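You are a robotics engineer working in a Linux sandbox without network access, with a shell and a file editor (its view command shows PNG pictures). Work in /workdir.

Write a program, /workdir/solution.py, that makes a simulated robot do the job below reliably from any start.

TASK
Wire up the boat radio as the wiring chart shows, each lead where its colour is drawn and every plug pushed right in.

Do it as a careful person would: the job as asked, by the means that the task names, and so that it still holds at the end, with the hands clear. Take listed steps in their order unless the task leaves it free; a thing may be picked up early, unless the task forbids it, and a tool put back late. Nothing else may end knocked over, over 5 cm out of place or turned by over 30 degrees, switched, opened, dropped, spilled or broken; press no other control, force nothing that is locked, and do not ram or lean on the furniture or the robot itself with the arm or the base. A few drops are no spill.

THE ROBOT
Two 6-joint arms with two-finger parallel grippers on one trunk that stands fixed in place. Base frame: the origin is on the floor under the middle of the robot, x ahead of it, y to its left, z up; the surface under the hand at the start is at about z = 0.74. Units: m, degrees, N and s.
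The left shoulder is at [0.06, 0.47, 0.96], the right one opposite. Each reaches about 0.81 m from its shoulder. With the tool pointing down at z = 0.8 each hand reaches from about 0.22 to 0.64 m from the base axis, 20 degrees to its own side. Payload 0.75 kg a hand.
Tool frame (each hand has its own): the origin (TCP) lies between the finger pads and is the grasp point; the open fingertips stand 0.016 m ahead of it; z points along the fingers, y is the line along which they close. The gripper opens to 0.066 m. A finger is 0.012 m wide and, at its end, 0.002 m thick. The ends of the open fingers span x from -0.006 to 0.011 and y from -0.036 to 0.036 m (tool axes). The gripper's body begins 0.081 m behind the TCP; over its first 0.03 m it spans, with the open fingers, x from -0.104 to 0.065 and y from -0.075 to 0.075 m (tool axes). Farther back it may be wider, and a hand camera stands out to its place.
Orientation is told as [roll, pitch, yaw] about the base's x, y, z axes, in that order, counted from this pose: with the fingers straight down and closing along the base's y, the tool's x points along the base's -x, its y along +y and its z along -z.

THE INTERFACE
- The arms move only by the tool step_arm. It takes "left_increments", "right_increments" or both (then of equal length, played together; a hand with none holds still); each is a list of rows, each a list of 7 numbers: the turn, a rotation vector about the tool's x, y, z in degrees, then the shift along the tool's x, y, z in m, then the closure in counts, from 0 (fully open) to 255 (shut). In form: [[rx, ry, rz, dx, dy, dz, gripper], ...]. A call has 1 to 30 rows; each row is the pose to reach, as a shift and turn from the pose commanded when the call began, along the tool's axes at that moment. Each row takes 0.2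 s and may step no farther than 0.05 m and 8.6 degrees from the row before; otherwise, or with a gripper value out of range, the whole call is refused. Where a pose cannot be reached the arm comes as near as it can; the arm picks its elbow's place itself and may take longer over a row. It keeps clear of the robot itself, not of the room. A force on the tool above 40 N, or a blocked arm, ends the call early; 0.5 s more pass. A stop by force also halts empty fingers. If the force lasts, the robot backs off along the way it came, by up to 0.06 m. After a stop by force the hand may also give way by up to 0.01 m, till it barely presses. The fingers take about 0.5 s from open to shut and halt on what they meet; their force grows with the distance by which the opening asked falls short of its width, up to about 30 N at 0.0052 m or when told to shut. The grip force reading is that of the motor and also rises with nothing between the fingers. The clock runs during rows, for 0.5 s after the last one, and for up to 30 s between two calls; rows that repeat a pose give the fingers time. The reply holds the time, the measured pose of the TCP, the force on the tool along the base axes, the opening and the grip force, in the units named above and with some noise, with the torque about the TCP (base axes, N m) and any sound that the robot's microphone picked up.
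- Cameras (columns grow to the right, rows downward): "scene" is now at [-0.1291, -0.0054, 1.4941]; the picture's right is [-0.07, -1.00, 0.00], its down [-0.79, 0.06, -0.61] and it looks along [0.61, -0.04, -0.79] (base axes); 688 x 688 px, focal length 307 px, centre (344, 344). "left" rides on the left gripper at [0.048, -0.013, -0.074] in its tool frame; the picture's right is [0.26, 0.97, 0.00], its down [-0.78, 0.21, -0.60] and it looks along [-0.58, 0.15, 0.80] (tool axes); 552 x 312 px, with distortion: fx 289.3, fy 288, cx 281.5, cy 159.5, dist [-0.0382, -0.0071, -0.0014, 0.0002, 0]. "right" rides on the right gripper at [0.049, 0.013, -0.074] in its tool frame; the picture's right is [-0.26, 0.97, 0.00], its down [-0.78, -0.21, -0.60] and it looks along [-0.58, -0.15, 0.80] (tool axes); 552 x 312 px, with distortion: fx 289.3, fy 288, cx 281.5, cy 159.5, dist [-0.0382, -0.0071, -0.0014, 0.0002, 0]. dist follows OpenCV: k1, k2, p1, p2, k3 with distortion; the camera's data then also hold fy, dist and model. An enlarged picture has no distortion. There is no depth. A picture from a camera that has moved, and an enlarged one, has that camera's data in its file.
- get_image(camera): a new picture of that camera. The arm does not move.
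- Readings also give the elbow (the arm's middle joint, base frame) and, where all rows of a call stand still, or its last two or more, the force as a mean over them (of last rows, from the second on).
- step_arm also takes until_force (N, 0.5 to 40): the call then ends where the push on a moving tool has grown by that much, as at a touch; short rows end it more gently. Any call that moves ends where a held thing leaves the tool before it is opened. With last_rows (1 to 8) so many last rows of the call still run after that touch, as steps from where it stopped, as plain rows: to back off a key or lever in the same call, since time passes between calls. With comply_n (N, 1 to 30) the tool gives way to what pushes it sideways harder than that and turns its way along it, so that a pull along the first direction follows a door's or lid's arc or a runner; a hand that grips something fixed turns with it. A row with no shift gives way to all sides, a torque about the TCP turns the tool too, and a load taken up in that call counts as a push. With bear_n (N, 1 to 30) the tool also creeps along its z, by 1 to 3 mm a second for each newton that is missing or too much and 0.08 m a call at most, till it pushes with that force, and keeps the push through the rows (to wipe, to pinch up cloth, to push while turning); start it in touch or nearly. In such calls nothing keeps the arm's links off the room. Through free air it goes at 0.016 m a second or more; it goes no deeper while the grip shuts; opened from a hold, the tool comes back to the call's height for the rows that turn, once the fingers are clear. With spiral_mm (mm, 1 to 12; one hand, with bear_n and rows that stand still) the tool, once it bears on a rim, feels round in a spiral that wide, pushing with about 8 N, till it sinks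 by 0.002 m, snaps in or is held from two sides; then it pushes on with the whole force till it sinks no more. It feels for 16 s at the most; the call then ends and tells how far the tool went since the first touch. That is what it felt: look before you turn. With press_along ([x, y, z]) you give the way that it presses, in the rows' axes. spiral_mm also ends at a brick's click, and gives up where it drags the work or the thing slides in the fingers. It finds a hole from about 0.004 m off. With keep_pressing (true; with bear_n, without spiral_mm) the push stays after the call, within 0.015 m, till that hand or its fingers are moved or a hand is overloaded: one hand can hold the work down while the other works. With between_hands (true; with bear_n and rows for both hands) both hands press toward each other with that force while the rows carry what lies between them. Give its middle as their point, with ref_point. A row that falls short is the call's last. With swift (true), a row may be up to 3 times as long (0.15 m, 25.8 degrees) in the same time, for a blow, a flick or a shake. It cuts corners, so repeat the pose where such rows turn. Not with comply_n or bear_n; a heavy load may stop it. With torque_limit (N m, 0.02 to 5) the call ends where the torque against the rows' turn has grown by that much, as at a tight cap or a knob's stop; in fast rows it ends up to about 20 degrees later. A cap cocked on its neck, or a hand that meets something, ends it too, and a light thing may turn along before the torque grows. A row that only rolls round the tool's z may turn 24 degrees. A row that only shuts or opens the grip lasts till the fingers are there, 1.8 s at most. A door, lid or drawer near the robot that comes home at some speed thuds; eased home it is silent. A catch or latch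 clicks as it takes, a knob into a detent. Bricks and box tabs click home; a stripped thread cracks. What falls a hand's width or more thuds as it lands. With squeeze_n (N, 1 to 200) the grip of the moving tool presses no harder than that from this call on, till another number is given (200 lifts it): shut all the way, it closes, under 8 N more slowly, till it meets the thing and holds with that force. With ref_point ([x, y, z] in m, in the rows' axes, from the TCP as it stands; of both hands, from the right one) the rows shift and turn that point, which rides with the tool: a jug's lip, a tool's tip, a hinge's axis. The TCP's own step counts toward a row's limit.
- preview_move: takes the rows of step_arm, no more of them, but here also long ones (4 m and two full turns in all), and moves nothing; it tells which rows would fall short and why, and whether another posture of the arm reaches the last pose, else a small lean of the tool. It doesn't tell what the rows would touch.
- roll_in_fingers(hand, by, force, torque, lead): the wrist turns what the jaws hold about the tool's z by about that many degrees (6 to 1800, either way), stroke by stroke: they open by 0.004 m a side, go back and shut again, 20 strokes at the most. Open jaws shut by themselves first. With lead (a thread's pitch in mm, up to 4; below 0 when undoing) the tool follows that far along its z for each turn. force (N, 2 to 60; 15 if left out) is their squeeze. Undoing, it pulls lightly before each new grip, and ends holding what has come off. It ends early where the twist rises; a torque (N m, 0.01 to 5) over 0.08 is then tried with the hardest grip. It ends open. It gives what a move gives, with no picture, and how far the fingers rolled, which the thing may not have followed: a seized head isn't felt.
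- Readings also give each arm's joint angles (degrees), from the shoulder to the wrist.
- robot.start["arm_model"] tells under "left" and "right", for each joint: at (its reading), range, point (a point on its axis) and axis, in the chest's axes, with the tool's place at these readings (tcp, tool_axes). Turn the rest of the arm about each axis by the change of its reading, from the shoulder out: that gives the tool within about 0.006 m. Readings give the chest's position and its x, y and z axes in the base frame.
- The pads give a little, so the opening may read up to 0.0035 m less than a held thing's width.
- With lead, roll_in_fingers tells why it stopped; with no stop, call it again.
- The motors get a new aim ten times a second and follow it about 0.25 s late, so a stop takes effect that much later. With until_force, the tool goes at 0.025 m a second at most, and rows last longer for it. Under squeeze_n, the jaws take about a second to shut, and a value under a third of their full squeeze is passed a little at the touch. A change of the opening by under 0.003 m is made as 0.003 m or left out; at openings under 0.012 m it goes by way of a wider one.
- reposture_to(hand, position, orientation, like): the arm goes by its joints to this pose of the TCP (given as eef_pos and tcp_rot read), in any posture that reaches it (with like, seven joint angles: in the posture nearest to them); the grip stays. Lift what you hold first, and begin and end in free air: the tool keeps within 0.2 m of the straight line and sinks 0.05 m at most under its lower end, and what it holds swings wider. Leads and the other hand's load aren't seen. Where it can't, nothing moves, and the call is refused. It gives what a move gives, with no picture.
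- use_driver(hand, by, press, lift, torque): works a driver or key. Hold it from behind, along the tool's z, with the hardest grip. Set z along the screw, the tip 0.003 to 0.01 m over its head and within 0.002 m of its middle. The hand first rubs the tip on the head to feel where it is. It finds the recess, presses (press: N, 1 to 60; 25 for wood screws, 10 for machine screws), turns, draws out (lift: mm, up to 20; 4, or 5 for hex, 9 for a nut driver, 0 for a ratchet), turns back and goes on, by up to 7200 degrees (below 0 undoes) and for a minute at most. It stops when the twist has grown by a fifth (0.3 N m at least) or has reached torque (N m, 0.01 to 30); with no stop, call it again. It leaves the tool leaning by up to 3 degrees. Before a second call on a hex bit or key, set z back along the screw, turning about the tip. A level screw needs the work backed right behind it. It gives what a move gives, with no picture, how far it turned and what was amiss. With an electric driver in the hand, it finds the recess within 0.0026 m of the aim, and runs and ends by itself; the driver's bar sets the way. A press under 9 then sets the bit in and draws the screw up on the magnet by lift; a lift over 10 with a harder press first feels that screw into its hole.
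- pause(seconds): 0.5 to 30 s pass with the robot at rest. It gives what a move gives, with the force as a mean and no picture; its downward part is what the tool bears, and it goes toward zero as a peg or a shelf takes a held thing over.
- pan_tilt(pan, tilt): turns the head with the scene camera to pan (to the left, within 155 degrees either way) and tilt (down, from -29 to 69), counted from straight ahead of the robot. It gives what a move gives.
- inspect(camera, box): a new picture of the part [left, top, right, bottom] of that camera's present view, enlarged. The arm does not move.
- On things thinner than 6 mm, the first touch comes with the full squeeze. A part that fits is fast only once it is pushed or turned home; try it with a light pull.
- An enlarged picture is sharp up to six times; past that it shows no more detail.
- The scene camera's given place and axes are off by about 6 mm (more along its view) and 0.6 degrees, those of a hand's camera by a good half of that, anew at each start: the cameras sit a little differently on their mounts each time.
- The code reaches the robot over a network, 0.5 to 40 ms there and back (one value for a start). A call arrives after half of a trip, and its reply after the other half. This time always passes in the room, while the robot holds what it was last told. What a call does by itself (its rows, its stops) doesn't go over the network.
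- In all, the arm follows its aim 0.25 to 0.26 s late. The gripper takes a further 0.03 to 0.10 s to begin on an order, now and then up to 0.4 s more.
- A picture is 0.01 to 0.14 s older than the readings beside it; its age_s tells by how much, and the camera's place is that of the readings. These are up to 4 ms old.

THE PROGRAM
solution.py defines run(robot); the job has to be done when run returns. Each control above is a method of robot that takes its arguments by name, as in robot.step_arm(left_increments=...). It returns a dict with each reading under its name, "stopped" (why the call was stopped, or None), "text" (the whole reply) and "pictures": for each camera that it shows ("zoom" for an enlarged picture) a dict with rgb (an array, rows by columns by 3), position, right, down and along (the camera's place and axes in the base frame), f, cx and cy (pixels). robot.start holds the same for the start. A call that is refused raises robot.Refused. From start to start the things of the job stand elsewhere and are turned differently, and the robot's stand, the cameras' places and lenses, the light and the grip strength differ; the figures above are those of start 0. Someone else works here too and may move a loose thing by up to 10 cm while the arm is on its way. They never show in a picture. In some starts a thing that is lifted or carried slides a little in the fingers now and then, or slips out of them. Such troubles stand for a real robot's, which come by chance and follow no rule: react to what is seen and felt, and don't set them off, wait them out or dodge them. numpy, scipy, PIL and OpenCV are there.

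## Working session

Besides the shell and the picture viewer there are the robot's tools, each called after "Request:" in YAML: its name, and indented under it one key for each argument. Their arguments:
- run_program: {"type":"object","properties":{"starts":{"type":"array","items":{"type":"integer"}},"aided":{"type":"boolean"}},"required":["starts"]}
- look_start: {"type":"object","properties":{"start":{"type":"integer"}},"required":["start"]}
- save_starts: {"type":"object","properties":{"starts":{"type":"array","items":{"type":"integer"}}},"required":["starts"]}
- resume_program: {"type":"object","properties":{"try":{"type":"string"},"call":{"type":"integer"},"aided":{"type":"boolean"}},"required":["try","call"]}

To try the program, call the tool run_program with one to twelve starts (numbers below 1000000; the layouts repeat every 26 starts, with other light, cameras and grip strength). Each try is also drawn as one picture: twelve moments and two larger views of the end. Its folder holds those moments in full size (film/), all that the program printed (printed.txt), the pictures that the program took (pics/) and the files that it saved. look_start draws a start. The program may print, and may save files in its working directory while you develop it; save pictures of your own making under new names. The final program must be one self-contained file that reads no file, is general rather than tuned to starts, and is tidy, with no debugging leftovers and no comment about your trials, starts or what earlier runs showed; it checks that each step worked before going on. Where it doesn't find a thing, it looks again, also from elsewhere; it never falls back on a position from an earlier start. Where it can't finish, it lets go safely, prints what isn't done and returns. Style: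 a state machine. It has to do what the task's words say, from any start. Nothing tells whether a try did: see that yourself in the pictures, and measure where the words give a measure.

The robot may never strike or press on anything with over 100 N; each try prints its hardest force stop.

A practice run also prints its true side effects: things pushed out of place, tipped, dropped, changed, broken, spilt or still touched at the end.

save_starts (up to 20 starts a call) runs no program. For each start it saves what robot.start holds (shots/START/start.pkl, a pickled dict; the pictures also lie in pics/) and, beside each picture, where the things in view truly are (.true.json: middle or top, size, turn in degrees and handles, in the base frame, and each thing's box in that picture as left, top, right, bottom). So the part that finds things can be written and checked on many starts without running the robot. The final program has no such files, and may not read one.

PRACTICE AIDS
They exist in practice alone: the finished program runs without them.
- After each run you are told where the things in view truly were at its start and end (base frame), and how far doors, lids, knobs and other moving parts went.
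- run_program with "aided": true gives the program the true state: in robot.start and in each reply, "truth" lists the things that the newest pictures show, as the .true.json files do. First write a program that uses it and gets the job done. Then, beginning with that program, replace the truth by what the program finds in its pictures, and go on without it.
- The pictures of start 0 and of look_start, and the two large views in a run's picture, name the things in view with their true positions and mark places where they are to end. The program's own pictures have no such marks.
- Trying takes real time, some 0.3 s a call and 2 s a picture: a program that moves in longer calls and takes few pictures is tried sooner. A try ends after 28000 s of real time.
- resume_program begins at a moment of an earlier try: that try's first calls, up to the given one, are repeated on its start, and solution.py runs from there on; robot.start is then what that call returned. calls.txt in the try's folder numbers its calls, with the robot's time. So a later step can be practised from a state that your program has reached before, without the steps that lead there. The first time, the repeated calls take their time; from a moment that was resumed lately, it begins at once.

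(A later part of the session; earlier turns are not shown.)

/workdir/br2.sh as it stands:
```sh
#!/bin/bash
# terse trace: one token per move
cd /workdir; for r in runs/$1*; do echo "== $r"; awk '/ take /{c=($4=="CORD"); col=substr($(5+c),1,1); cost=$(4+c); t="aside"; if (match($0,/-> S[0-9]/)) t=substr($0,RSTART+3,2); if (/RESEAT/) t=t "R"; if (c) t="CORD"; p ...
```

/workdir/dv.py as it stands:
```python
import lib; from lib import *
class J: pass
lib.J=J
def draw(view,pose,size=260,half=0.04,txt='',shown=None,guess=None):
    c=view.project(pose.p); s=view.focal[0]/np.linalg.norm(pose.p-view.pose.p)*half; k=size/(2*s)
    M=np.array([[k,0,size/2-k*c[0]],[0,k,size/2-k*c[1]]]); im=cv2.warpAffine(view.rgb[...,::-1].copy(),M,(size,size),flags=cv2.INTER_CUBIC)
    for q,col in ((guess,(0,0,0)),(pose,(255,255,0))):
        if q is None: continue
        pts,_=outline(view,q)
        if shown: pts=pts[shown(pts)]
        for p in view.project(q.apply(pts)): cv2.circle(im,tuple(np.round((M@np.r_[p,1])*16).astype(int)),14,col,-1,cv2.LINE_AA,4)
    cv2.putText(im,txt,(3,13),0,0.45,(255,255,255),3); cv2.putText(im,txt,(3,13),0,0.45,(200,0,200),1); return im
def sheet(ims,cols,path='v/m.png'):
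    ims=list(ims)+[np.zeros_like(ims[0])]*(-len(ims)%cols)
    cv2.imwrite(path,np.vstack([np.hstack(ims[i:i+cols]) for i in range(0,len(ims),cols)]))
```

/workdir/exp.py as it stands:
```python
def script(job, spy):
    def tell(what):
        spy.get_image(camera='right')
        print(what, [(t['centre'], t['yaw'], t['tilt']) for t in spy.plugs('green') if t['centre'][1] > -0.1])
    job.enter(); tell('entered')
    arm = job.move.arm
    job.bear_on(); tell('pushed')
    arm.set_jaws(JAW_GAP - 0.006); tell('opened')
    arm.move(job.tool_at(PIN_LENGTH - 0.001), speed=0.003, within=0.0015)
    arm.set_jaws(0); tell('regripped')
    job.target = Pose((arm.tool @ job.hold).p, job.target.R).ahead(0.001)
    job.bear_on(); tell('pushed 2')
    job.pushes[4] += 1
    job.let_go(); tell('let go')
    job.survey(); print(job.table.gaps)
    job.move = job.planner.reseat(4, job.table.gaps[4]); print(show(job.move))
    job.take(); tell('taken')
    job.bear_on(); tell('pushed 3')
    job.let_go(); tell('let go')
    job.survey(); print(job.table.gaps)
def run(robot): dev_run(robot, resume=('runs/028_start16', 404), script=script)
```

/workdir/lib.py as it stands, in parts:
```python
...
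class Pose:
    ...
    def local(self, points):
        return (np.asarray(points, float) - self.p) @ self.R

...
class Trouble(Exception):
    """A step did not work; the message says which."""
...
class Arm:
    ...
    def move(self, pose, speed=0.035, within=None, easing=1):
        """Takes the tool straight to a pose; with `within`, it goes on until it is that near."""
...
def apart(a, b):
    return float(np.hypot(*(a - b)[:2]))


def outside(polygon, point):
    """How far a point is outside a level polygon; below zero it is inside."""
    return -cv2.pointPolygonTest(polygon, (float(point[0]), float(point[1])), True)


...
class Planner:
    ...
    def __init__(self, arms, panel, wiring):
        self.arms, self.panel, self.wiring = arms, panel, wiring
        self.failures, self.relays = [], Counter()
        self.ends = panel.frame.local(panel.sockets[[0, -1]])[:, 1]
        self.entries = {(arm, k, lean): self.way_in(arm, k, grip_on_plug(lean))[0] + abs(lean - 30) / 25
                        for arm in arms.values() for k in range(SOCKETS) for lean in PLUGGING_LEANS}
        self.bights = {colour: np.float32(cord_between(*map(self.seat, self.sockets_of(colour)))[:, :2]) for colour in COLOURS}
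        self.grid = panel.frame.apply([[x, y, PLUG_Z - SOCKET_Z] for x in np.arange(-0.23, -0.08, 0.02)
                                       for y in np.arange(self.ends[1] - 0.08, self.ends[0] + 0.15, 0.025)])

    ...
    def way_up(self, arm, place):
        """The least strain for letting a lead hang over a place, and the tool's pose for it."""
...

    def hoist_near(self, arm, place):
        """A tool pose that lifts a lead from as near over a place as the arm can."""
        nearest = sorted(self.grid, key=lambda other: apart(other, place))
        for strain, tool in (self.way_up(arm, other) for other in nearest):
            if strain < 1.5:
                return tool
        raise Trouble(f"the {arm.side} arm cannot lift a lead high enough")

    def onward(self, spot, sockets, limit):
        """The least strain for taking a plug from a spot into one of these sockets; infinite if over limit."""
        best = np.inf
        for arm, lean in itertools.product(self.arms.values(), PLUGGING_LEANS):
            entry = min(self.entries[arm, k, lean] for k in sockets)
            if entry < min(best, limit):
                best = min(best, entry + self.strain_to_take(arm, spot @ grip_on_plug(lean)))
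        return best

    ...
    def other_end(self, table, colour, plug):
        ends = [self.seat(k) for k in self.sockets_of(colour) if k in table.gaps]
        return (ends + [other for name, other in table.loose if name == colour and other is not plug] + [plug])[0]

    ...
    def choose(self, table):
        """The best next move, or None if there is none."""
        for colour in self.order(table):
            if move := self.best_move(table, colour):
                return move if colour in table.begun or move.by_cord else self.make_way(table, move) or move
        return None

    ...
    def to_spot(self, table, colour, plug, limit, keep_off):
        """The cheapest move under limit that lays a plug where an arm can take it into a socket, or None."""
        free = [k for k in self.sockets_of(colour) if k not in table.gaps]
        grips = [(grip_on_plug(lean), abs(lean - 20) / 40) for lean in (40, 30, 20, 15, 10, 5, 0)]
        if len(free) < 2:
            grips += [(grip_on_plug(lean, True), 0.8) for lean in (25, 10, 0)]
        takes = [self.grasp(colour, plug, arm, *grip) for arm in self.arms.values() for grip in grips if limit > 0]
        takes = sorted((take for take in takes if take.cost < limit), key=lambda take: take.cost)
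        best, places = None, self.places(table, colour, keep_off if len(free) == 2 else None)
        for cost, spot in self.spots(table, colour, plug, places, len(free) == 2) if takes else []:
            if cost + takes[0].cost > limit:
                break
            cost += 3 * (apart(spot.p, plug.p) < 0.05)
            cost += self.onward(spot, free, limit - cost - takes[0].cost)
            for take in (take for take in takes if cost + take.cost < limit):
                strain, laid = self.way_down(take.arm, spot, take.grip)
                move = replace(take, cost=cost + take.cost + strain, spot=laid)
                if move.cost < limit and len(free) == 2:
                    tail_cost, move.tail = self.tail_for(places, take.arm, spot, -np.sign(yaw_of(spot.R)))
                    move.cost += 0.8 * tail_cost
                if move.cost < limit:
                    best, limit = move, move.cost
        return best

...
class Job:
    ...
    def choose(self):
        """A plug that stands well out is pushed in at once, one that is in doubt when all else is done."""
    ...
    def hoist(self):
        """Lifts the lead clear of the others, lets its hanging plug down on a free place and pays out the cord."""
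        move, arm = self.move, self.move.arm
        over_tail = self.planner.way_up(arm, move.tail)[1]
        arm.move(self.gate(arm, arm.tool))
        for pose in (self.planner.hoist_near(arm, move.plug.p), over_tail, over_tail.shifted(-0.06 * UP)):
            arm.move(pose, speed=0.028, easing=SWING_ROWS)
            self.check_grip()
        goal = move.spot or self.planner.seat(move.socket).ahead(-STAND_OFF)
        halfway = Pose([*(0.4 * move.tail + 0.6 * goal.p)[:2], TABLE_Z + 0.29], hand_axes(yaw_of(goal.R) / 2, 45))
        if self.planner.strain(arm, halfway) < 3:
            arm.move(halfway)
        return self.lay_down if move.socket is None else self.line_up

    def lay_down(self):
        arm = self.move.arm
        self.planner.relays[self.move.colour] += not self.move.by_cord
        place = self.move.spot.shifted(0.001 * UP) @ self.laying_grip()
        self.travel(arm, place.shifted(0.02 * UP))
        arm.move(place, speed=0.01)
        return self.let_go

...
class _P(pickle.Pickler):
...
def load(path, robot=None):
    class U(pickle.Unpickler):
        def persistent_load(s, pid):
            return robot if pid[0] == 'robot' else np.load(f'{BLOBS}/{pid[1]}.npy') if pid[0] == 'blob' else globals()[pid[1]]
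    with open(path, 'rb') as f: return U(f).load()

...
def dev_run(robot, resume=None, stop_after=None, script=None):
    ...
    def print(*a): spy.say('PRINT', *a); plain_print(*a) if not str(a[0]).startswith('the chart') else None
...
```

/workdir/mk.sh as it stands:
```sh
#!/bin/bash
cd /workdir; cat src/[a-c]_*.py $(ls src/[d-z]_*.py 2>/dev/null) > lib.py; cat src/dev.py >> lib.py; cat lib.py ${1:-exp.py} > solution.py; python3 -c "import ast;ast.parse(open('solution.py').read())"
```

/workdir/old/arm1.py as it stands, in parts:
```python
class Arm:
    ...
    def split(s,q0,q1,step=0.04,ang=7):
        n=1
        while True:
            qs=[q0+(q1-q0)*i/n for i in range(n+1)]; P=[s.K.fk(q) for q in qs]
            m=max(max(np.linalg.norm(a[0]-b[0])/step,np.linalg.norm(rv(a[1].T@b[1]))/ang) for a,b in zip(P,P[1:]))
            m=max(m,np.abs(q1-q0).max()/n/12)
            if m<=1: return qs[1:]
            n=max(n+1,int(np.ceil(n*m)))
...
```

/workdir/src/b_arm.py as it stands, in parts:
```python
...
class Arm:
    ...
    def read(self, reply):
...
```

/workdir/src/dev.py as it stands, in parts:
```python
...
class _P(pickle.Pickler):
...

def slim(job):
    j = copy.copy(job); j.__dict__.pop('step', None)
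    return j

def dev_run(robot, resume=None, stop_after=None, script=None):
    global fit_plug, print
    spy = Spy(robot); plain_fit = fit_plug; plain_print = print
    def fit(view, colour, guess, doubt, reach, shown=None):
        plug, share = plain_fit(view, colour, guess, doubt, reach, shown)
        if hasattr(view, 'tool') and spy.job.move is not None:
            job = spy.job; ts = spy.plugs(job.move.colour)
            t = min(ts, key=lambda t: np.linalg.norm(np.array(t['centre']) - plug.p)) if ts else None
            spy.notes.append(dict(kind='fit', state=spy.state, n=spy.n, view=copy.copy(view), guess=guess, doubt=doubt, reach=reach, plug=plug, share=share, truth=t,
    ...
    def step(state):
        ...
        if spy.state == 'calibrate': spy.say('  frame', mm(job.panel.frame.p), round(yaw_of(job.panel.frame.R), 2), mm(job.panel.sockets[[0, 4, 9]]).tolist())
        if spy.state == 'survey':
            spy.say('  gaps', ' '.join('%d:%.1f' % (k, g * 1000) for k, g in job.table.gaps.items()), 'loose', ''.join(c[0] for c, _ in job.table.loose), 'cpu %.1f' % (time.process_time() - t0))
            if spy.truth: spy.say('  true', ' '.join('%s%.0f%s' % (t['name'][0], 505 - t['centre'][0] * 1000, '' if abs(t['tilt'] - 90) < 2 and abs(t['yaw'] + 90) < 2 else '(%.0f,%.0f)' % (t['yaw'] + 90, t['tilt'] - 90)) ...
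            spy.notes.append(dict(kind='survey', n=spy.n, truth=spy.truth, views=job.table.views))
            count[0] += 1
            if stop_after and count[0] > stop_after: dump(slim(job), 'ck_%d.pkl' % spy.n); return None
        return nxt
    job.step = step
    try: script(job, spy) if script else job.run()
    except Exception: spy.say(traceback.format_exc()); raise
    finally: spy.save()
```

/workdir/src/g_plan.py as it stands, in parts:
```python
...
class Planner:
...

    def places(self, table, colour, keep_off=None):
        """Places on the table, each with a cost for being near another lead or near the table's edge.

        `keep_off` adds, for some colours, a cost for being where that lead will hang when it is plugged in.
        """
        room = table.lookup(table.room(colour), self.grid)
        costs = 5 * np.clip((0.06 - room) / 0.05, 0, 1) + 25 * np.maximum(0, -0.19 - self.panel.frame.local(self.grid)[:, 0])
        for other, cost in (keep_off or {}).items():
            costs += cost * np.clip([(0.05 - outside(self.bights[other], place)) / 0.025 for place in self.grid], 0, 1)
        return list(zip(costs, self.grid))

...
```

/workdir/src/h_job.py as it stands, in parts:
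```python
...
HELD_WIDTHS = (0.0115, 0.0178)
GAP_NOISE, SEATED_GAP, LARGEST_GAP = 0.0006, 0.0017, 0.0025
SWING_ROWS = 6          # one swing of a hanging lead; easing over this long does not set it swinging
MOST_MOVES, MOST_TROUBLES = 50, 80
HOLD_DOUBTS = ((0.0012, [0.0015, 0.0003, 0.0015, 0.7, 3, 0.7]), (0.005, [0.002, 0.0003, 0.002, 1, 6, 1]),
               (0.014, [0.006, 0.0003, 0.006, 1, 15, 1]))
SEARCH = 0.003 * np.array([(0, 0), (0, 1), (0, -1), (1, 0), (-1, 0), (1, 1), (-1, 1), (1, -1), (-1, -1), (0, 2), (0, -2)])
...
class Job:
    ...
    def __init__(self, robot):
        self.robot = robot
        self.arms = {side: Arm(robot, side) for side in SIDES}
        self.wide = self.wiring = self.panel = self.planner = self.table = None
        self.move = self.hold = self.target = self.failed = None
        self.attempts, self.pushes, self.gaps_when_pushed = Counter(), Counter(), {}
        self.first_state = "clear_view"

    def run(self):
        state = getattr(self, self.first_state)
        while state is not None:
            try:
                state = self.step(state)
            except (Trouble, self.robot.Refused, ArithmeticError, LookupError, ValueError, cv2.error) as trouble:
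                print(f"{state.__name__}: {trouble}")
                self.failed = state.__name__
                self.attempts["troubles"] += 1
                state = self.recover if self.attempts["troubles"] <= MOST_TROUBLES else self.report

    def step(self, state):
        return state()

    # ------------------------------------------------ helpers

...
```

```bash
cd /workdir && python3 - <<'E'
import re
p='src/h_job.py'; s=open(p).read()
s=s.replace('''        self.first_state = "clear_view"
''','')
s=s.replace('''        state = getattr(self, self.first_state)
''','''        state = self.clear_view
''')
s=s.replace("state = self.step(state)","state = state()")
s=s.replace('''except (Trouble, self.robot.Refused, ArithmeticError, LookupError, ValueError, cv2.error) as trouble:''','''except (Trouble, self.robot.Refused, *FAILED_FITS) as trouble:''')
s=s.replace('''    def step(self, state):
        return state()

''','')
s=s.replace("GAP_NOISE, SEATED_GAP, LARGEST_GAP = 0.0006, 0.0017, 0.0025","GAP_NOISE, SEATED_GAP, LARGEST_GAP = 0.0006, 0.0009, 0.0025")
s=s.replace("MOST_MOVES, MOST_TROUBLES = 50, 80\n","MOST_MOVES, MOST_TROUBLES = 50, 80\nFAILED_FITS = (ArithmeticError, LookupError, ValueError, cv2.error)     # what a fit to a poor picture may raise\n")
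open(p,'w').write(s)
p='src/c_panel.py'; s=open(p).read().rstrip('\n')+'\n'; open(p,'w').write('\n\n'+s.lstrip('\n'))
p='src/b_arm.py'; s=open(p).read(); open(p,'w').write('\n\n'+s.strip('\n')+'\n')
p='src/a_base.py'; s=open(p).read(); open(p,'w').write(s.strip('\n')+'\n')
p='src/dev.py'; s=open(p).read()
s=s.replace("j = copy.copy(job); j.__dict__.pop('step', None)","j = copy.copy(job)\n    for k in STATES: j.__dict__.pop(k, None)")
s=s.replace("def slim(job):","STATES = 'clear_view read_chart find_sockets calibrate survey look_closer choose take take_cord draw_out hoist lay_down line_up enter push_home let_go recover put_back lower report'.split()\n\ndef slim(job):")
s=s.replace("    job.step = step\n","""    def traced(name):
        plain = getattr(job, name)
        def state(): return step(plain)
        state.__name__ = name
        return state
    first = getattr(job, 'first_state', 'clear_view')
    for name in STATES: setattr(job, name, traced(name))
    job.clear_view = getattr(job, first)
    if inject: inject(job, spy)
""")
s=s.replace("stop_after=None, script=None)","stop_after=None, script=None, inject=None)")
open(p,'w').write(s)
E
cat > fin.sh <<'E'
#!/bin/bash
cd /workdir; cat src/[a-h]_*.py > solution.py; python3 -c "import solution"; wc solution.py
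E
chmod +x fin.sh; ./fin.sh; awk 'length>125' solution.py | wc -l;  awk 'length>130' solution.py | wc -l; python3 -m pyflakes solution.py 2>&1 | head; echo 'def run(robot): dev_run(robot)' > exp.py; ./mk.sh
```

```text
 1802 11294 94137 solution.py
16
6
python3.13: No module named pyflakes
```

Request:
run_program:
  starts: [26,53,80,107,134,161]

```text
start 26: the program ran to its end; ended at 875 s after 541 calls; force stops 0; side effects: none; picture: runs/030_start26/film.png
truly, at the start (base frame, m): yellow radio lead middle [0.356, -0.187, 0.751]; yellow radio plug middle [0.45, -0.119, 0.748], turned -76.0 degrees; yellow radio plug middle [0.473, -0.212, 0.748], turned -76.0 degrees; red radio lead middle [0.321, 0.059, 0.743]; red radio plug middle [0.44, 0.043, 0.748], turned -122.0 degrees; red radio plug middle [0.39, -0.039, 0.748], turned -122.0 degrees; green radio lead middle [0.363, 0.349, 0.743]; green radio plug middle [0.481, 0.373, 0.748], turned -102.0 degrees; green radio plug middle [0.461, 0.279, 0.748], turned -102.0 degrees; white radio lead middle [0.365, -0.393, 0.743]; white radio plug middle [0.485, -0.392, 0.748], turned -113.0 degrees; white radio plug middle [0.448, -0.48, 0.748], turned -113.0 degrees; blue radio lead middle [0.261, -0.165, 0.743]; blue radio plug middle [0.375, -0.128, 0.748], turned -96.0 degrees; blue radio plug middle [0.365, -0.224, 0.748], turned -96.0 degrees
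truly, at the end (base frame, m): yellow radio lead middle [0.399, 0.248, 0.765]; yellow radio plug middle [0.505, 0.295, 0.78], turned -90.0 degrees; yellow radio plug middle [0.505, 0.19, 0.78], turned 76.0 degrees; red radio lead middle [0.404, 0.067, 0.775]; red radio plug middle [0.505, 0.028, 0.78], turned -90.0 degrees; red radio plug middle [0.505, 0.12, 0.78], turned 86.0 degrees; green radio lead middle [0.406, -0.124, 0.759]; green radio plug middle [0.505, -0.024, 0.78], turned -84.0 degrees; green radio plug middle [0.505, -0.225, 0.78], turned -90.0 degrees; white radio lead middle [0.415, -0.2, 0.762]; white radio plug middle [0.505, -0.076, 0.78], turned -90.0 degrees; white radio plug middle [0.505, -0.325, 0.78], turned -90.0 degrees; blue radio lead middle [0.43, -0.274, 0.762]; blue radio plug middle [0.505, -0.128, 0.78], turned -90.0 degrees; blue radio plug middle [0.505, -0.42, 0.78], turned -90.0 degrees
done: all ten plugs are right in

start 53: the program ran to its end; ended at 974 s after 603 calls; force stops 0; side effects: none; picture: runs/030_start53/film.png
truly, at the start (base frame, m): yellow radio lead middle [0.3, -0.035, 0.744]; yellow radio plug middle [0.418, -0.021, 0.748], turned -107.0 degrees; yellow radio plug middle [0.391, -0.113, 0.748], turned -106.0 degrees; red radio lead middle [0.284, 0.052, 0.743]; red radio plug middle [0.402, 0.032, 0.748], turned -123.0 degrees; red radio plug middle [0.35, -0.048, 0.748], turned -123.0 degrees; green radio lead middle [0.352, 0.154, 0.743]; green radio plug middle [0.435, 0.241, 0.748], turned -67.0 degrees; green radio plug middle [0.472, 0.152, 0.748], turned -67.0 degrees; white radio lead middle [0.247, -0.364, 0.743]; white radio plug middle [0.356, -0.314, 0.748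], turned -89.0 degrees; white radio plug middle [0.358, -0.41, 0.748], turned -89.0 degrees; blue radio lead middle [0.331, -0.152, 0.743]; blue radio plug middle [0.453, -0.164, 0.748], turned -121.0 degrees; blue radio plug middle [0.403, -0.246, 0.748], turned -121.0 degrees
truly, at the end (base frame, m): yellow radio lead middle [0.399, 0.239, 0.772]; yellow radio plug middle [0.505, 0.19, 0.78], turned -90.0 degrees; yellow radio plug middle [0.505, 0.295, 0.78], turned 90.0 degrees; red radio lead middle [0.397, 0.074, 0.764]; red radio plug middle [0.505, 0.028, 0.78], turned 90.0 degrees; red radio plug middle [0.505, 0.12, 0.78], turned 90.0 degrees; green radio lead middle [0.408, -0.133, 0.763]; green radio plug middle [0.505, -0.024, 0.78], turned 90.0 degrees; green radio plug middle [0.505, -0.225, 0.78], turned -90.0 degrees; white radio lead middle [0.415, -0.2, 0.761]; white radio plug middle [0.505, -0.076, 0.78], turned -90.0 degrees; white radio plug middle [0.505, -0.325, 0.78], turned -90.0 degrees; blue radio lead middle [0.43, -0.275, 0.761]; blue radio plug middle [0.505, -0.128, 0.78], turned -90.0 degrees; blue radio plug middle [0.505, -0.42, 0.78], turned -90.0 degrees
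done: all ten plugs are right in

start 80: the program ran to its end; ended at 978 s after 600 calls; force stops 0; side effects: none; picture: runs/030_start80/film.png
truly, at the start (base frame, m): yellow radio lead middle [0.296, -0.089, 0.745]; yellow radio plug middle [0.367, 0.011, 0.748], turned -62.0 degrees; yellow radio plug middle [0.411, -0.075, 0.748], turned -57.0 degrees; red radio lead middle [0.282, 0.094, 0.743]; red radio plug middle [0.365, 0.181, 0.748], turned -67.0 degrees; red radio plug middle [0.401, 0.092, 0.748], turned -67.0 degrees; green radio lead middle [0.32, 0.238, 0.743]; green radio plug middle [0.416, 0.281, 0.748], turned -78.0 degrees; green radio plug middle [0.436, 0.187, 0.748], turned -78.0 degrees; white radio lead middle [0.261, -0.348, 0.743]; white radio plug middle [0.374, -0.309, 0.748], turned -94.0 degrees; white radio plug middle [0.367, -0.404, 0.748], turned -94.0 degrees; blue radio lead middle [0.34, -0.184, 0.744]; blue radio plug middle [0.464, -0.167, 0.748], turned -101.0 degrees; blue radio plug middle [0.428, -0.253, 0.748], turned -102.0 degrees
truly, at the end (base frame, m): yellow radio lead middle [0.398, 0.246, 0.771]; yellow radio plug middle [0.505, 0.19, 0.78], turned -90.0 degrees; yellow radio plug middle [0.505, 0.295, 0.78], turned 90.0 degrees; red radio lead middle [0.397, 0.073, 0.76]; red radio plug middle [0.505, 0.12, 0.78], turned -90.0 degrees; red radio plug middle [0.505, 0.028, 0.78], turned -90.0 degrees; green radio lead middle [0.413, -0.13, 0.758]; green radio plug middle [0.505, -0.225, 0.78], turned 90.0 degrees; green radio plug middle [0.505, -0.024, 0.78], turned -90.0 degrees; white radio lead middle [0.415, -0.201, 0.767]; white radio plug middle [0.505, -0.325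, 0.78], turned 90.0 degrees; white radio plug middle [0.505, -0.076, 0.78], turned -85.0 degrees; blue radio lead middle [0.43, -0.276, 0.772]; blue radio plug middle [0.505, -0.42, 0.78], turned 90.0 degrees; blue radio plug middle [0.505, -0.128, 0.78], turned -90.0 degrees
done: all ten plugs are right in

start 107: the program ran to its end; ended at 1086 s after 657 calls; force stops 0; side effects: none; picture: runs/030_start107/film.png
truly, at the start (base frame, m): yellow radio lead middle [0.353, -0.145, 0.743]; yellow radio plug middle [0.47, -0.118, 0.748], turned -100.0 degrees; yellow radio plug middle [0.452, -0.213, 0.748], turned -101.0 degrees; red radio lead middle [0.285, 0.147, 0.743]; red radio plug middle [0.397, 0.189, 0.748], turned -92.0 degrees; red radio plug middle [0.392, 0.093, 0.748], turned -93.0 degrees; green radio lead middle [0.273, 0.188, 0.744]; green radio plug middle [0.382, 0.236, 0.748], turned -89.0 degrees; green radio plug middle [0.384, 0.14, 0.748], turned -91.0 degrees; white radio lead middle [0.346, -0.371, 0.743]; white radio plug middle [0.465, -0.385, 0.748], turned -120.0 degrees; white radio plug middle [0.417, -0.468, 0.748], turned -120.0 degrees; blue radio lead middle [0.286, -0.209, 0.744]; blue radio plug middle [0.394, -0.157, 0.748], turned -87.0 degrees; blue radio plug middle [0.396, -0.254, 0.748], turned -87.0 degrees
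truly, at the end (base frame, m): yellow radio lead middle [0.402, 0.248, 0.776]; yellow radio plug middle [0.505, 0.19, 0.78], turned -90.0 degrees; yellow radio plug middle [0.505, 0.295, 0.78], turned -134.0 degrees; red radio lead middle [0.397, 0.073, 0.76]; red radio plug middle [0.505, 0.12, 0.78], turned -90.0 degrees; red radio plug middle [0.505, 0.028, 0.78], turned -90.0 degrees; green radio lead middle [0.407, -0.131, 0.764]; green radio plug middle [0.505, -0.225, 0.78], turned 90.0 degrees; green radio plug middle [0.505, -0.024, 0.78], turned -90.0 degrees; white radio lead middle [0.415, -0.2, 0.762]; white radio plug middle [0.505, -0.076, 0.78], turned -90.0 degrees; white radio plug middle [0.505, -0.325, 0.78], turned -90.0 degrees; blue radio lead middle [0.428, -0.275, 0.766]; blue radio plug middle [0.505, -0.128, 0.78], turned 90.0 degrees; blue radio plug middle [0.505, -0.42, 0.78], turned -90.0 degrees
done: all ten plugs are right in

start 134: the program ran to its end; ended at 910 s after 562 calls; force stops 1, the hardest at 43 N; side effects: none; picture: runs/030_start134/film.png
truly, at the start (base frame, m): yellow radio lead middle [0.337, -0.058, 0.743]; yellow radio plug middle [0.453, -0.025, 0.748], turned -98.0 degrees; yellow radio plug middle [0.44, -0.12, 0.748], turned -98.0 degrees; red radio lead middle [0.248, 0.068, 0.743]; red radio plug middle [0.34, 0.145, 0.748], turned -73.0 degrees; red radio plug middle [0.367, 0.053, 0.748], turned -73.0 degrees; green radio lead middle [0.35, 0.287, 0.743]; green radio plug middle [0.468, 0.307, 0.748], turned -104.0 degrees; green radio plug middle [0.445, 0.214, 0.748], turned -104.0 degrees; white radio lead middle [0.297, -0.395, 0.743]; white radio plug middle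 [0.387, -0.316, 0.748], turned -72.0 degrees; white radio plug middle [0.416, -0.407, 0.748], turned -72.0 degrees; blue radio lead middle [0.339, -0.248, 0.743]; blue radio plug middle [0.423, -0.163, 0.748], turned -69.0 degrees; blue radio plug middle [0.458, -0.253, 0.748], turned -69.0 degrees; wiring chart middle [0.758, 0.046, 0.948], turned -77.0 degrees
truly, at the end (base frame, m): yellow radio lead middle [0.398, 0.245, 0.771]; yellow radio plug middle [0.505, 0.19, 0.78], turned -90.0 degrees; yellow radio plug middle [0.505, 0.295, 0.78], turned 90.0 degrees; red radio lead middle [0.397, 0.075, 0.76]; red radio plug middle [0.505, 0.12, 0.78], turned -90.0 degrees; red radio plug middle [0.505, 0.028, 0.78], turned -90.0 degrees; green radio lead middle [0.406, -0.131, 0.769]; green radio plug middle [0.505, -0.225, 0.78], turned 90.0 degrees; green radio plug middle [0.505, -0.024, 0.78], turned -90.0 degrees; white radio lead middle [0.415, -0.205, 0.778]; white radio plug middle [0.505, -0.325, 0.78], turned 90.0 degrees; white radio plug middle [0.505, -0.076, 0.78], turned -90.0 degrees; blue radio lead middle [0.429, -0.274, 0.763]; blue radio plug middle [0.505, -0.128, 0.78], turned -90.0 degrees; blue radio plug middle [0.505, -0.42, 0.78], turned -90.0 degrees
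done: all ten plugs are right in

start 161: the program ran to its end; ended at 1393 s after 874 calls; force stops 1, the hardest at 40 N; side effects: none; picture: runs/030_start161/film.png
truly, at the start (base frame, m): yellow radio lead middle [0.314, 0.057, 0.743]; yellow radio plug middle [0.417, 0.117, 0.748], turned -84.0 degrees; yellow radio plug middle [0.43, 0.022, 0.748], turned -83.0 degrees; red radio lead middle [0.254, 0.143, 0.744]; red radio plug middle [0.375, 0.158, 0.748], turned -106.0 degrees; red radio plug middle [0.343, 0.066, 0.748], turned -105.0 degrees; green radio lead middle [0.345, 0.351, 0.743]; green radio plug middle [0.465, 0.348, 0.748], turned -116.0 degrees; green radio plug middle [0.423, 0.261, 0.748], turned -115.0 degrees; white radio lead middle [0.277, -0.418, 0.743]; white radio plug middle [0.338, -0.315, 0.748], turned -54.0 degrees; white radio plug middle [0.395, -0.393, 0.748], turned -54.0 degrees; blue radio lead middle [0.357, -0.327, 0.743]; blue radio plug middle [0.418, -0.224, 0.748], turned -54.0 degrees; blue radio plug middle [0.474, -0.302, 0.748], turned -54.0 degrees; wiring chart middle [0.769, -0.04, 0.948], turned -92.0 degrees
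truly, at the end (base frame, m): yellow radio lead middle [0.404, 0.25, 0.775]; yellow radio plug middle [0.505, 0.19, 0.78], turned -90.0 degrees; yellow radio plug middle [0.505, 0.295, 0.78], turned -83.0 degrees; red radio lead middle [0.432, 0.015, 0.78]; red radio plug middle [0.505, 0.028, 0.78], turned -119.0 degrees; red radio plug middle [0.505, 0.12, 0.78], turned -90.0 degrees; green radio lead middle [0.429, -0.102, 0.772]; green radio plug middle [0.505, -0.024, 0.78], turned 90.0 degrees; green radio plug middle [0.505, -0.225, 0.78], turned 89.0 degrees; white radio lead middle [0.416, -0.206, 0.79]; white radio plug middle [0.505, -0.325, 0.78], turned 90.0 degrees; white radio plug middle [0.505, -0.076, 0.78], turned -89.0 degrees; blue radio lead middle [0.429, -0.277, 0.777]; blue radio plug middle [0.505, -0.128, 0.78], turned 90.0 degrees; blue radio plug middle [0.505, -0.42, 0.78], turned -90.0 degrees
lay_down: the right arm was stopped: stopped in row 5 (right hand): the force on the tool passed its limit at 40 N (the readings are from after the stop); the commanded pose is now the measured one
take: the green plug is not where it was
done: all ten plugs are right in
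```

```bash
cd /workdir && ./br2.sh 030
```

```text
== runs/030_start107
 44:waside 68:waside 90:baside 112:gaside 136:gaside 159:yaside 181:gaside(8.5) 204:gS4 248:gS7 287:baside 310:bS6 353:bS9 389:rS3 434:rS2 475:yS1 516:yS0 555:wS5 595:wS8 632:yS0R !!done: all ten plugs are right in
 gaps 0:1.0 1:0.7 2:-0.3 3:-0.1 4:0.1 5:-0.6 6:-0.4 7:-0.6 8:-0.7 9:-0.6 loose cpu 1.1
== runs/030_start134
 45:rS3 93:rS2 130:gaside 153:yS1 198:yS0 239:waside 263:waside 285:bS6 STOP(the force on the tool passed its limit at 43 N () 328:bS9 368:gaside 391:gS4 438:gS7 476:wS5 523:wS8 !!done: all ten plugs are right in
 gaps 0:0.3 1:0.8 2:0.2 3:-0.1 4:0.6 5:-0.4 6:0.1 7:0.0 8:-0.5 9:-0.7 loose cpu 1.1
== runs/030_start161
 44:raside 67:yaside 92:yaside 116:rS2 159:rS3 198:waside 223:baside 246:gaside 269:gS4 311:gaside(13.5) STOP(the force on the tool passed its limit at 40 N () !!lay_down: the right arm was stopped: stopped in row 5 (right 329:gaside(8.1) !!take: the green plug is not where it was 338:gaside(7.7) 359:gaside(8.6) 378:gaside(10.1) 399:gaside(11.6) 418:gaside(13.1) 438:gaside(14.6) 457:gaside(16.1) 478:gS7 518:bS6 563:bS9 601:wS5 647:wS8 685:yS1 731:yS0 767:yS0R 792:yS1R 819:rS2R 847:gS4R !!done: all ten plugs are right in
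 gaps 0:1.3 1:1.1 2:0.2 3:0.4 4:0.3 5:-0.1 6:-0.4 7:0.2 8:-0.4 9:-0.8 loose cpu 1.3
== runs/030_start26
 44:rS3 86:rS2 123:yaside 145:waside 168:bS6 208:bS9 244:gaside 268:gaside 293:gS4 336:gS7 369:wS5 414:wS8 455:yS1 499:yS0 !!done: all ten plugs are right in
 gaps 0:-0.4 1:0.9 2:-0.1 3:0.2 4:0.1 5:-0.4 6:-0.1 7:-0.5 8:-0.6 9:-0.4 loose cpu 1.0
== runs/030_start53
 44:bS6 88:bS9 129:gaside 152:gaside(7.0) 175:yS1 217:yS0 257:gaside(7.4) 279:raside 304:rS3 350:rS2 389:gS4 430:gS7 466:wS5 508:wS8 547:yS0R 575:yS1R !!done: all ten plugs are right in
 gaps 0:1.2 1:1.3 2:-0.0 3:0.2 4:0.2 5:-0.3 6:-0.2 7:-0.0 8:-0.4 9:-0.2 loose cpu 1.0
== runs/030_start80
 44:waside 67:baside 91:rS3 129:rS2 170 266.2 SLOW choose 8.8 170:yaside 194:bS6 236:bS9 275:gaside 299:yaside 322:gS4 366:gS7 405:wS5 450:wS8 488:yS1 534:yS0 572:yS1R !!done: all ten plugs are right in
 gaps 0:0.7 1:0.8 2:0.2 3:0.4 4:0.2 5:-0.6 6:-0.2 7:0.0 8:-0.6 9:-0.8 loose cpu 1.0
```

View /workdir/runs/030_start161/film.png

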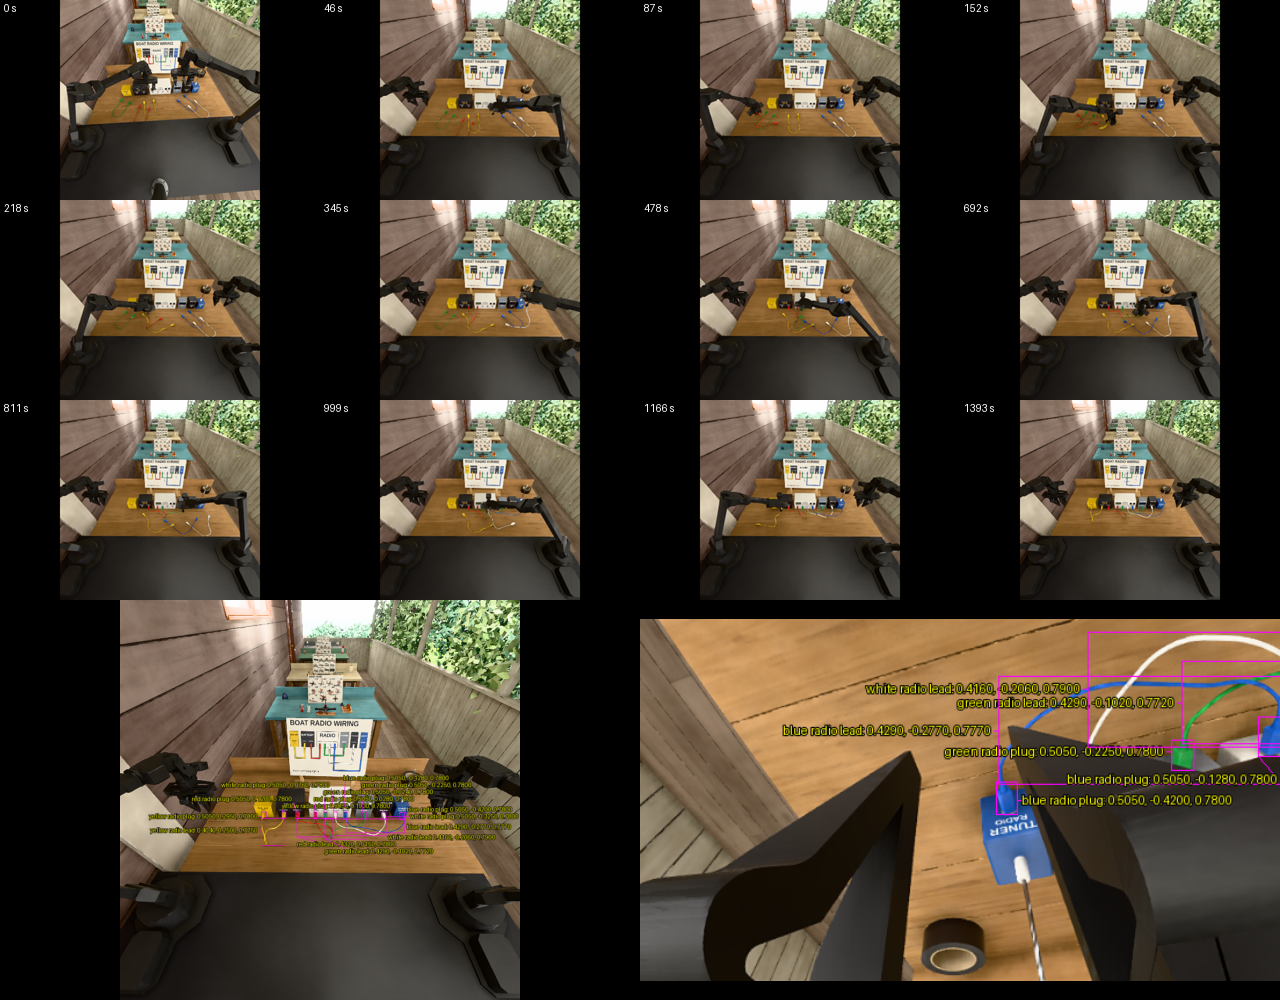

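```bash
cd /workdir && cat maps.py; awk '$1>=223 && $1<=480' runs/030_start161/trace.txt | grep -E "take|STOP|PRINT|gaps" | cut -c1-170; awk '$1>=300 && $1<=326' runs/030_start134/trace.txt | cut -c1-220; python3 maps.py 030_start161 1 246 269 311 329 359 457 478 518
```

```text
from dv import *
import sys,glob
r=glob.glob('runs/'+sys.argv[1]+'*')[0]; log,notes=load(r+'/log.pkl')
step=float(sys.argv[2]) if len(sys.argv)>2 else 0.002
xs,ys=np.meshgrid(np.arange(0.55,0.2,-step),np.arange(0.48,-0.58,-step),indexing='ij'); grid=np.stack([xs,ys,np.full_like(xs,0.748)],-1)
takes={int(l.split()[0]):l.split('take')[1].strip() for l in open(r+'/trace.txt') if ' take ' in l}
ims=[]; last=None; want=[int(a) for a in sys.argv[3:]]
for n in notes:
    if n['kind']=='survey' and (not want or n['n'] in want):
        im=mosaic(n['views'],grid)[0][...,::-1].copy()
        if not want and last is not None and (np.abs(im.astype(int)-last).max(-1)>50).sum()<30: continue
        last=im.copy(); txt=f"{n['n']} "+takes.get(n['n'],'')
        cv2.putText(im,txt,(3,im.shape[0]-4),0,0.4,(0,0,0),3); cv2.putText(im,txt,(3,im.shape[0]-4),0,0.4,(255,255,255),1); ims.append(im)
sheet(ims,max(1,int(1600/ims[0].shape[1])))
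 223  357.6   gaps 2:0.1 3:0.2 loose yyggwwbb cpu 1.0
 223  357.6 take 4.5 blue [ 0.422 -0.222] yaw37 right lean15 land0.0 -> [ 0.39 -0.35] yaw-55 tail[ 0.35 -0.02]
 246  396.9   gaps 2:0.2 3:0.2 loose yyggwwbb cpu 1.0
 246  396.9 take 4.7 green [0.463 0.35 ] yaw-30 left lean15 land0.0 -> [ 0.43 -0.02] yaw-55 tail[0.33 0.25]
 269  435.4   gaps 2:0.2 3:0.2 loose yyggwwbb cpu 1.0
 269  435.4 take 0.7 green [ 0.432 -0.028] yaw-37 right lean25 land0.0 -> S4 tail[ 0.43 -0.3 ]
 311  507.6   gaps 2:0.6 3:0.2 4:0.2 loose yygwwbb cpu 1.1
 311  507.6 take 13.5 green [ 0.412 -0.003] yaw-45 right lean10B land0.008 -> [ 0.41 -0.2 ] yaw-52
 321  525.0 STOP stopped in row 5 (right hand): the force on the tool passed its limit at 40 N (the readings are from after the stop); the commanded pose is now the measu
 321  525.0 PRINT lay_down: the right arm was stopped: stopped in row 5 (right hand): the force on the tool passed its limit at 40 N (the readings are from after the stop
 329  536.8   gaps 2:0.6 3:0.2 4:2.0 loose yygwwbb cpu 1.1
 329  536.8 take 8.1 green [ 0.434 -0.046] yaw-72 left lean40 land0.016 -> [ 0.39 -0.15] yaw-53
 332  543.9 PRINT take: the green plug is not where it was
 338  551.1   gaps 2:0.7 3:0.2 4:1.9 loose yygwwbb cpu 1.1
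 338  551.1 take 7.7 green [ 0.419 -0.058] yaw-79 right lean10 land0.0 -> [ 0.41 -0.2 ] yaw-52
 359  580.6   gaps 2:0.6 3:0.2 4:1.9 loose yygwwbb cpu 1.2
 359  580.6 take 8.6 green [ 0.408 -0.098] yaw-99 right lean0B land0.0 -> [ 0.43 -0.2 ] yaw-48
 378  609.8   gaps 2:0.7 3:0.3 4:1.9 loose yygwwbb cpu 1.1
 378  609.8 take 10.1 green [ 0.415 -0.102] yaw-104 right lean0B land0.0 -> [ 0.43 -0.2 ] yaw-48
 399  641.7   gaps 2:0.8 3:0.2 4:1.9 loose yygwwbb cpu 1.2
 399  641.7 take 11.6 green [ 0.416 -0.101] yaw-105 right lean0B land0.0 -> [ 0.43 -0.2 ] yaw-48
 418  671.0   gaps 2:0.9 3:0.3 4:1.8 loose yygwwbb cpu 1.2
 418  671.0 take 13.1 green [ 0.414 -0.096] yaw-99 right lean0B land0.0 -> [ 0.43 -0.2 ] yaw-48
 438  701.4   gaps 2:0.9 3:0.3 4:1.8 loose yygwwbb cpu 1.1
 438  701.4 take 14.6 green [ 0.417 -0.107] yaw-102 right lean0B land0.0 -> [ 0.43 -0.2 ] yaw-48
 457  730.4   gaps 2:1.0 3:0.3 4:1.8 loose yygwwbb cpu 1.1
 457  730.4 take 16.1 green [ 0.417 -0.103] yaw-108 right lean0B land0.0 -> [ 0.43 -0.2 ] yaw-48
 478  762.2   gaps 2:1.1 3:0.3 4:1.9 loose yygwwbb cpu 1.1
 478  762.2 take 1.2 green [ 0.422 -0.122] yaw-96 right lean25 land0.0 -> S7
 302  489.8   fit share 1.00 moved [-0.5  0.   0.2] [-0.  -0.2 -0.1] w 14.8
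 302  489.8   locate 0 shift [0. 0. 0.]
 302  489.8 enter 
 308  498.8   shove 0 N at [ 1.6  0.  -0.3] F [-9. -8.  3.] w 14.8
 309  500.7   shove 10 N at [ 4.2  0.3 -1. ] F [-10.   1.   3.] w 14.8
 309  500.7 push_home 
 310  503.2   shove 16 N at [ 5.8  0.2 -1.9] F [-15.   2.   2.] w 14.8
 311  505.8   shove 22 N at [ 7.6 -0.1 -2.6] F [-20.   3.   2.] w 14.8
 312  508.3   shove 26 N at [11.5 -0.4 -2.9] F [-20.   5.   0.] w 14.8
 313  509.9 STOP stopped in row 6 (right hand): the force on the tool passed its limit at 43 N (the readings are from after the stop); the commanded pose is now the measured one
 313  509.9   shove 26 N at [12.4  0.1 -2.6] F [-1. -0.  5.] w 14.8
 319  519.4   shove 16 N at [11.7 -0.4 -0.2] F [-7.  7. -0.] w 14.8
 320  521.9   shove 22 N at [12.9 -0.1  0.6] F [-17.   6.   0.] w 14.8
 320  521.9 let_go 
 323  526.0 survey 
```

View /workdir/v/m.png

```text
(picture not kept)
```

```bash
cd /workdir && python3 maps.py 030_start161 0.0015 246 269 311 329 359 478
```

```text
(no output)
```

View /workdir/v/m.png

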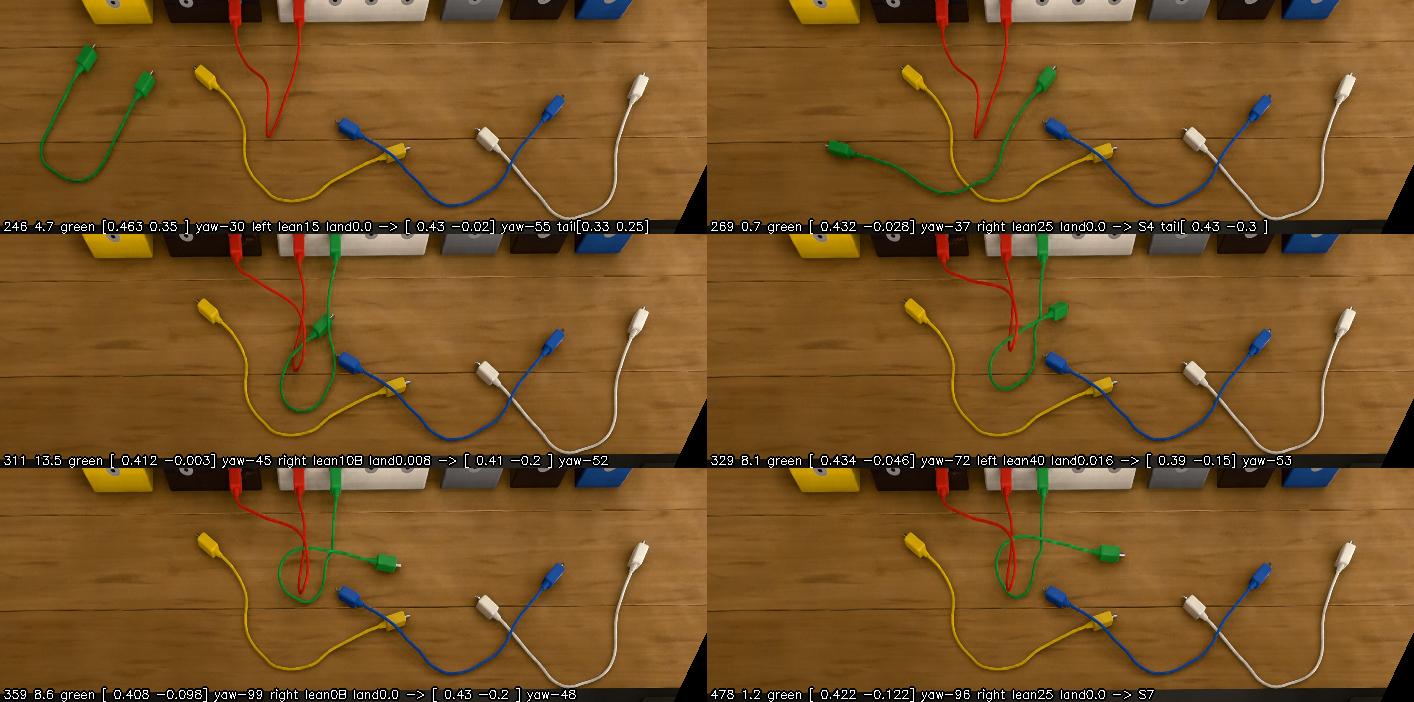

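```bash
cd /workdir && python3 - <<'E'
p='src/g_plan.py'; s=open(p).read()
old=s[s.index("    def hoist_near("):s.index("    def onward(")]
new='''    def hoist_pose(self, table, move):
        """A tool pose that lifts a lead from over its middle, but does not drag its other plug under a hanging cord."""
        other = self.other_end(table, move.colour, move.plug).p

        def cost(place):
            dragged = np.linspace(other, place, 7)[1:]
            nearness = [max(0.0, 0.07 - outside(self.bights[colour], point)) for colour in table.begun for point in dragged]
            return apart(place, (other + move.plug.p) / 2) + 2 * sum(nearness)

        for strain, tool in (self.way_up(move.arm, place) for place in sorted(self.grid, key=cost)):
            if strain < 1.5:
                return tool
        raise Trouble(f"the {move.arm.side} arm cannot lift a lead high enough")

'''
s=s.replace(old,new)
s=s.replace("self.failures, self.relays = [], Counter()","self.failures, self.laid, self.relays = [], [], Counter()")
s=s.replace("""            cost += 3 * (apart(spot.p, plug.p) < 0.05)
""","""            cost += 3 * (apart(spot.p, plug.p) < 0.05)
            cost += sum(old.colour == colour and apart(old.spot.p, spot.p) < 0.06 for old in self.laid)
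""")
open(p,'w').write(s)
p='src/h_job.py'; s=open(p).read()
s=s.replace("self.planner.hoist_near(arm, move.plug.p)","self.planner.hoist_pose(self.table, move)")
s=s.replace("""        self.planner.relays[self.move.colour] += not self.move.by_cord
""","""        self.planner.relays[self.move.colour] += not self.move.by_cord
        self.planner.laid.append(self.move)
""")
open(p,'w').write(s)
E
./mk.sh; cat > t27.py <<'E'
import sys,glob,re; sys.path.insert(0,'.')
from lib import *
for r in sorted(glob.glob('runs/%s*'%sys.argv[1])):
    ns=[int(l.split()[0]) for l in open(r+'/trace.txt') if ' take ' in l and 'tail' in l]
    print(r)
    for n in ns:
        job=load(f'{r}/ck_{n}.pkl'); job.planner.laid=[]
        if not job.table.begun: continue
        job.choose(); m=job.move
        if m.tail is None: continue
        P=job.planner; t=P.hoist_pose(job.table,m); o=P.other_end(job.table,m.colour,m.plug).p
        print('  ',n,m.colour,m.arm.side,'begun',''.join(c[0] for c in job.table.begun),'plug',m.plug.p[:2].round(2),'other',o[:2].round(2),'hoist',(t.p[:2]-[0.045,0]).round(2),'tail',m.tail[:2].round(2))
E
python3 t27.py 030_start1
```

```text
runs/030_start107
   287 blue right begun g plug [ 0.44 -0.5 ] other [ 0.37 -0.29] hoist [ 0.4 -0.4] tail [ 0.29 -0.15]
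   310 blue right begun g plug [ 0.31 -0.18] other [ 0.44 -0.4 ] hoist [ 0.37 -0.3 ] tail [ 0.42 -0.4 ]
   389 red left begun bg plug [0.39 0.08] other [0.39 0.17] hoist [0.39 0.13] tail [0.4 0.3]
   475 yellow left begun rbg plug [0.29 0.03] other [ 0.38 -0.24] hoist [ 0.28 -0.15] tail [0.34 0.43]
   555 white right begun ybrg plug [ 0.34 -0.03] other [ 0.34 -0.32] hoist [ 0.29 -0.2 ] tail [ 0.33 -0.3 ]
runs/030_start134
   130 green left begun r plug [0.44 0.22] other [0.47 0.31] hoist [0.43 0.25] tail [0.29 0.15]
   153 yellow left begun r plug [ 0.45 -0.02] other [ 0.44 -0.12] hoist [ 0.42 -0.07] tail [0.35 0.43]
   239 white right begun yr plug [ 0.39 -0.31] other [ 0.42 -0.41] hoist [ 0.41 -0.35] tail [ 0.31 -0.05]
   263 white right begun yr plug [ 0.33 -0.11] other [ 0.35 -0.37] hoist [ 0.35 -0.25] tail [ 0.31 -0.05]
   285 blue right begun yr plug [ 0.42 -0.16] other [ 0.46 -0.25] hoist [ 0.43 -0.2 ] tail [ 0.43 -0.4 ]
   368 green left begun ybr plug [0.43 0.4 ] other [0.26 0.14] hoist [0.29 0.18] tail [0.33 0.18]
   391 green right begun ybr plug [ 0.41 -0.05] other [0.33 0.19] hoist [0.28 0.16] tail [ 0.33 -0.25]
   476 white right begun ybrg plug [ 0.35 -0.37] other [ 0.32 -0.06] hoist [ 0.29 -0.3 ] tail [ 0.35 -0.32]
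runs/030_start161
   198 white right begun r plug [ 0.4  -0.39] other [ 0.34 -0.31] hoist [ 0.37 -0.35] tail [ 0.31 -0.2 ]
   223 blue right begun r plug [ 0.42 -0.22] other [ 0.48 -0.3 ] hoist [ 0.43 -0.27] tail [ 0.35 -0.02]
   246 green left begun r plug [0.46 0.35] other [0.42 0.26] hoist [0.43 0.3 ] tail [0.33 0.25]
   269 green right begun r plug [ 0.43 -0.03] other [0.33 0.28] hoist [0.28 0.15] tail [ 0.43 -0.3 ]
   518 blue right begun rg plug [ 0.39 -0.35] other [ 0.37 -0.05] hoist [ 0.29 -0.03] tail [ 0.33 -0.35]
   601 white right begun brg plug [ 0.42 -0.48] other [ 0.34 -0.26] hoist [ 0.3  -0.38] tail [ 0.35 -0.32]
   685 yellow left begun wbrg plug [0.44 0.17] other [ 0.32 -0.11] hoist [ 0.29 -0.02] tail [0.35 0.43]
```

```bash
cd /workdir && python3 - <<'E'
p='src/g_plan.py'; s=open(p).read()
s=s.replace("""max(0.0, 0.07 - outside(self.bights[colour], point))""","""max(0.0, 0.06 - outside(self.bights[colour], point))""")
s=s.replace("""            return apart(place, (other + move.plug.p) / 2) + 2 * sum(nearness)""","""            return apart(place, (other + move.plug.p) / 2) + 2 * (sum(nearness) + self.toward_edge(place))""")
s=s.replace("""25 * np.maximum(0, -0.19 - self.panel.frame.local(self.grid)[:, 0])""","""25 * self.toward_edge(self.grid)""")
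s=s.replace('''    def places(self, table''','''    def toward_edge(self, places):
        """How far places lie within the strip along the table's front edge."""
        return np.maximum(0.0, -0.19 - self.panel.frame.local(places)[..., 0])

    def places(self, table''')
open(p,'w').write(s)
E
cat > exp.py <<'E'
def inject(job, spy): job.planner.laid = []
def run(robot): dev_run(robot, resume=('runs/030_start161', 269), inject=inject, stop_after=3)
E
./mk.sh
```

```text
(no output)
```

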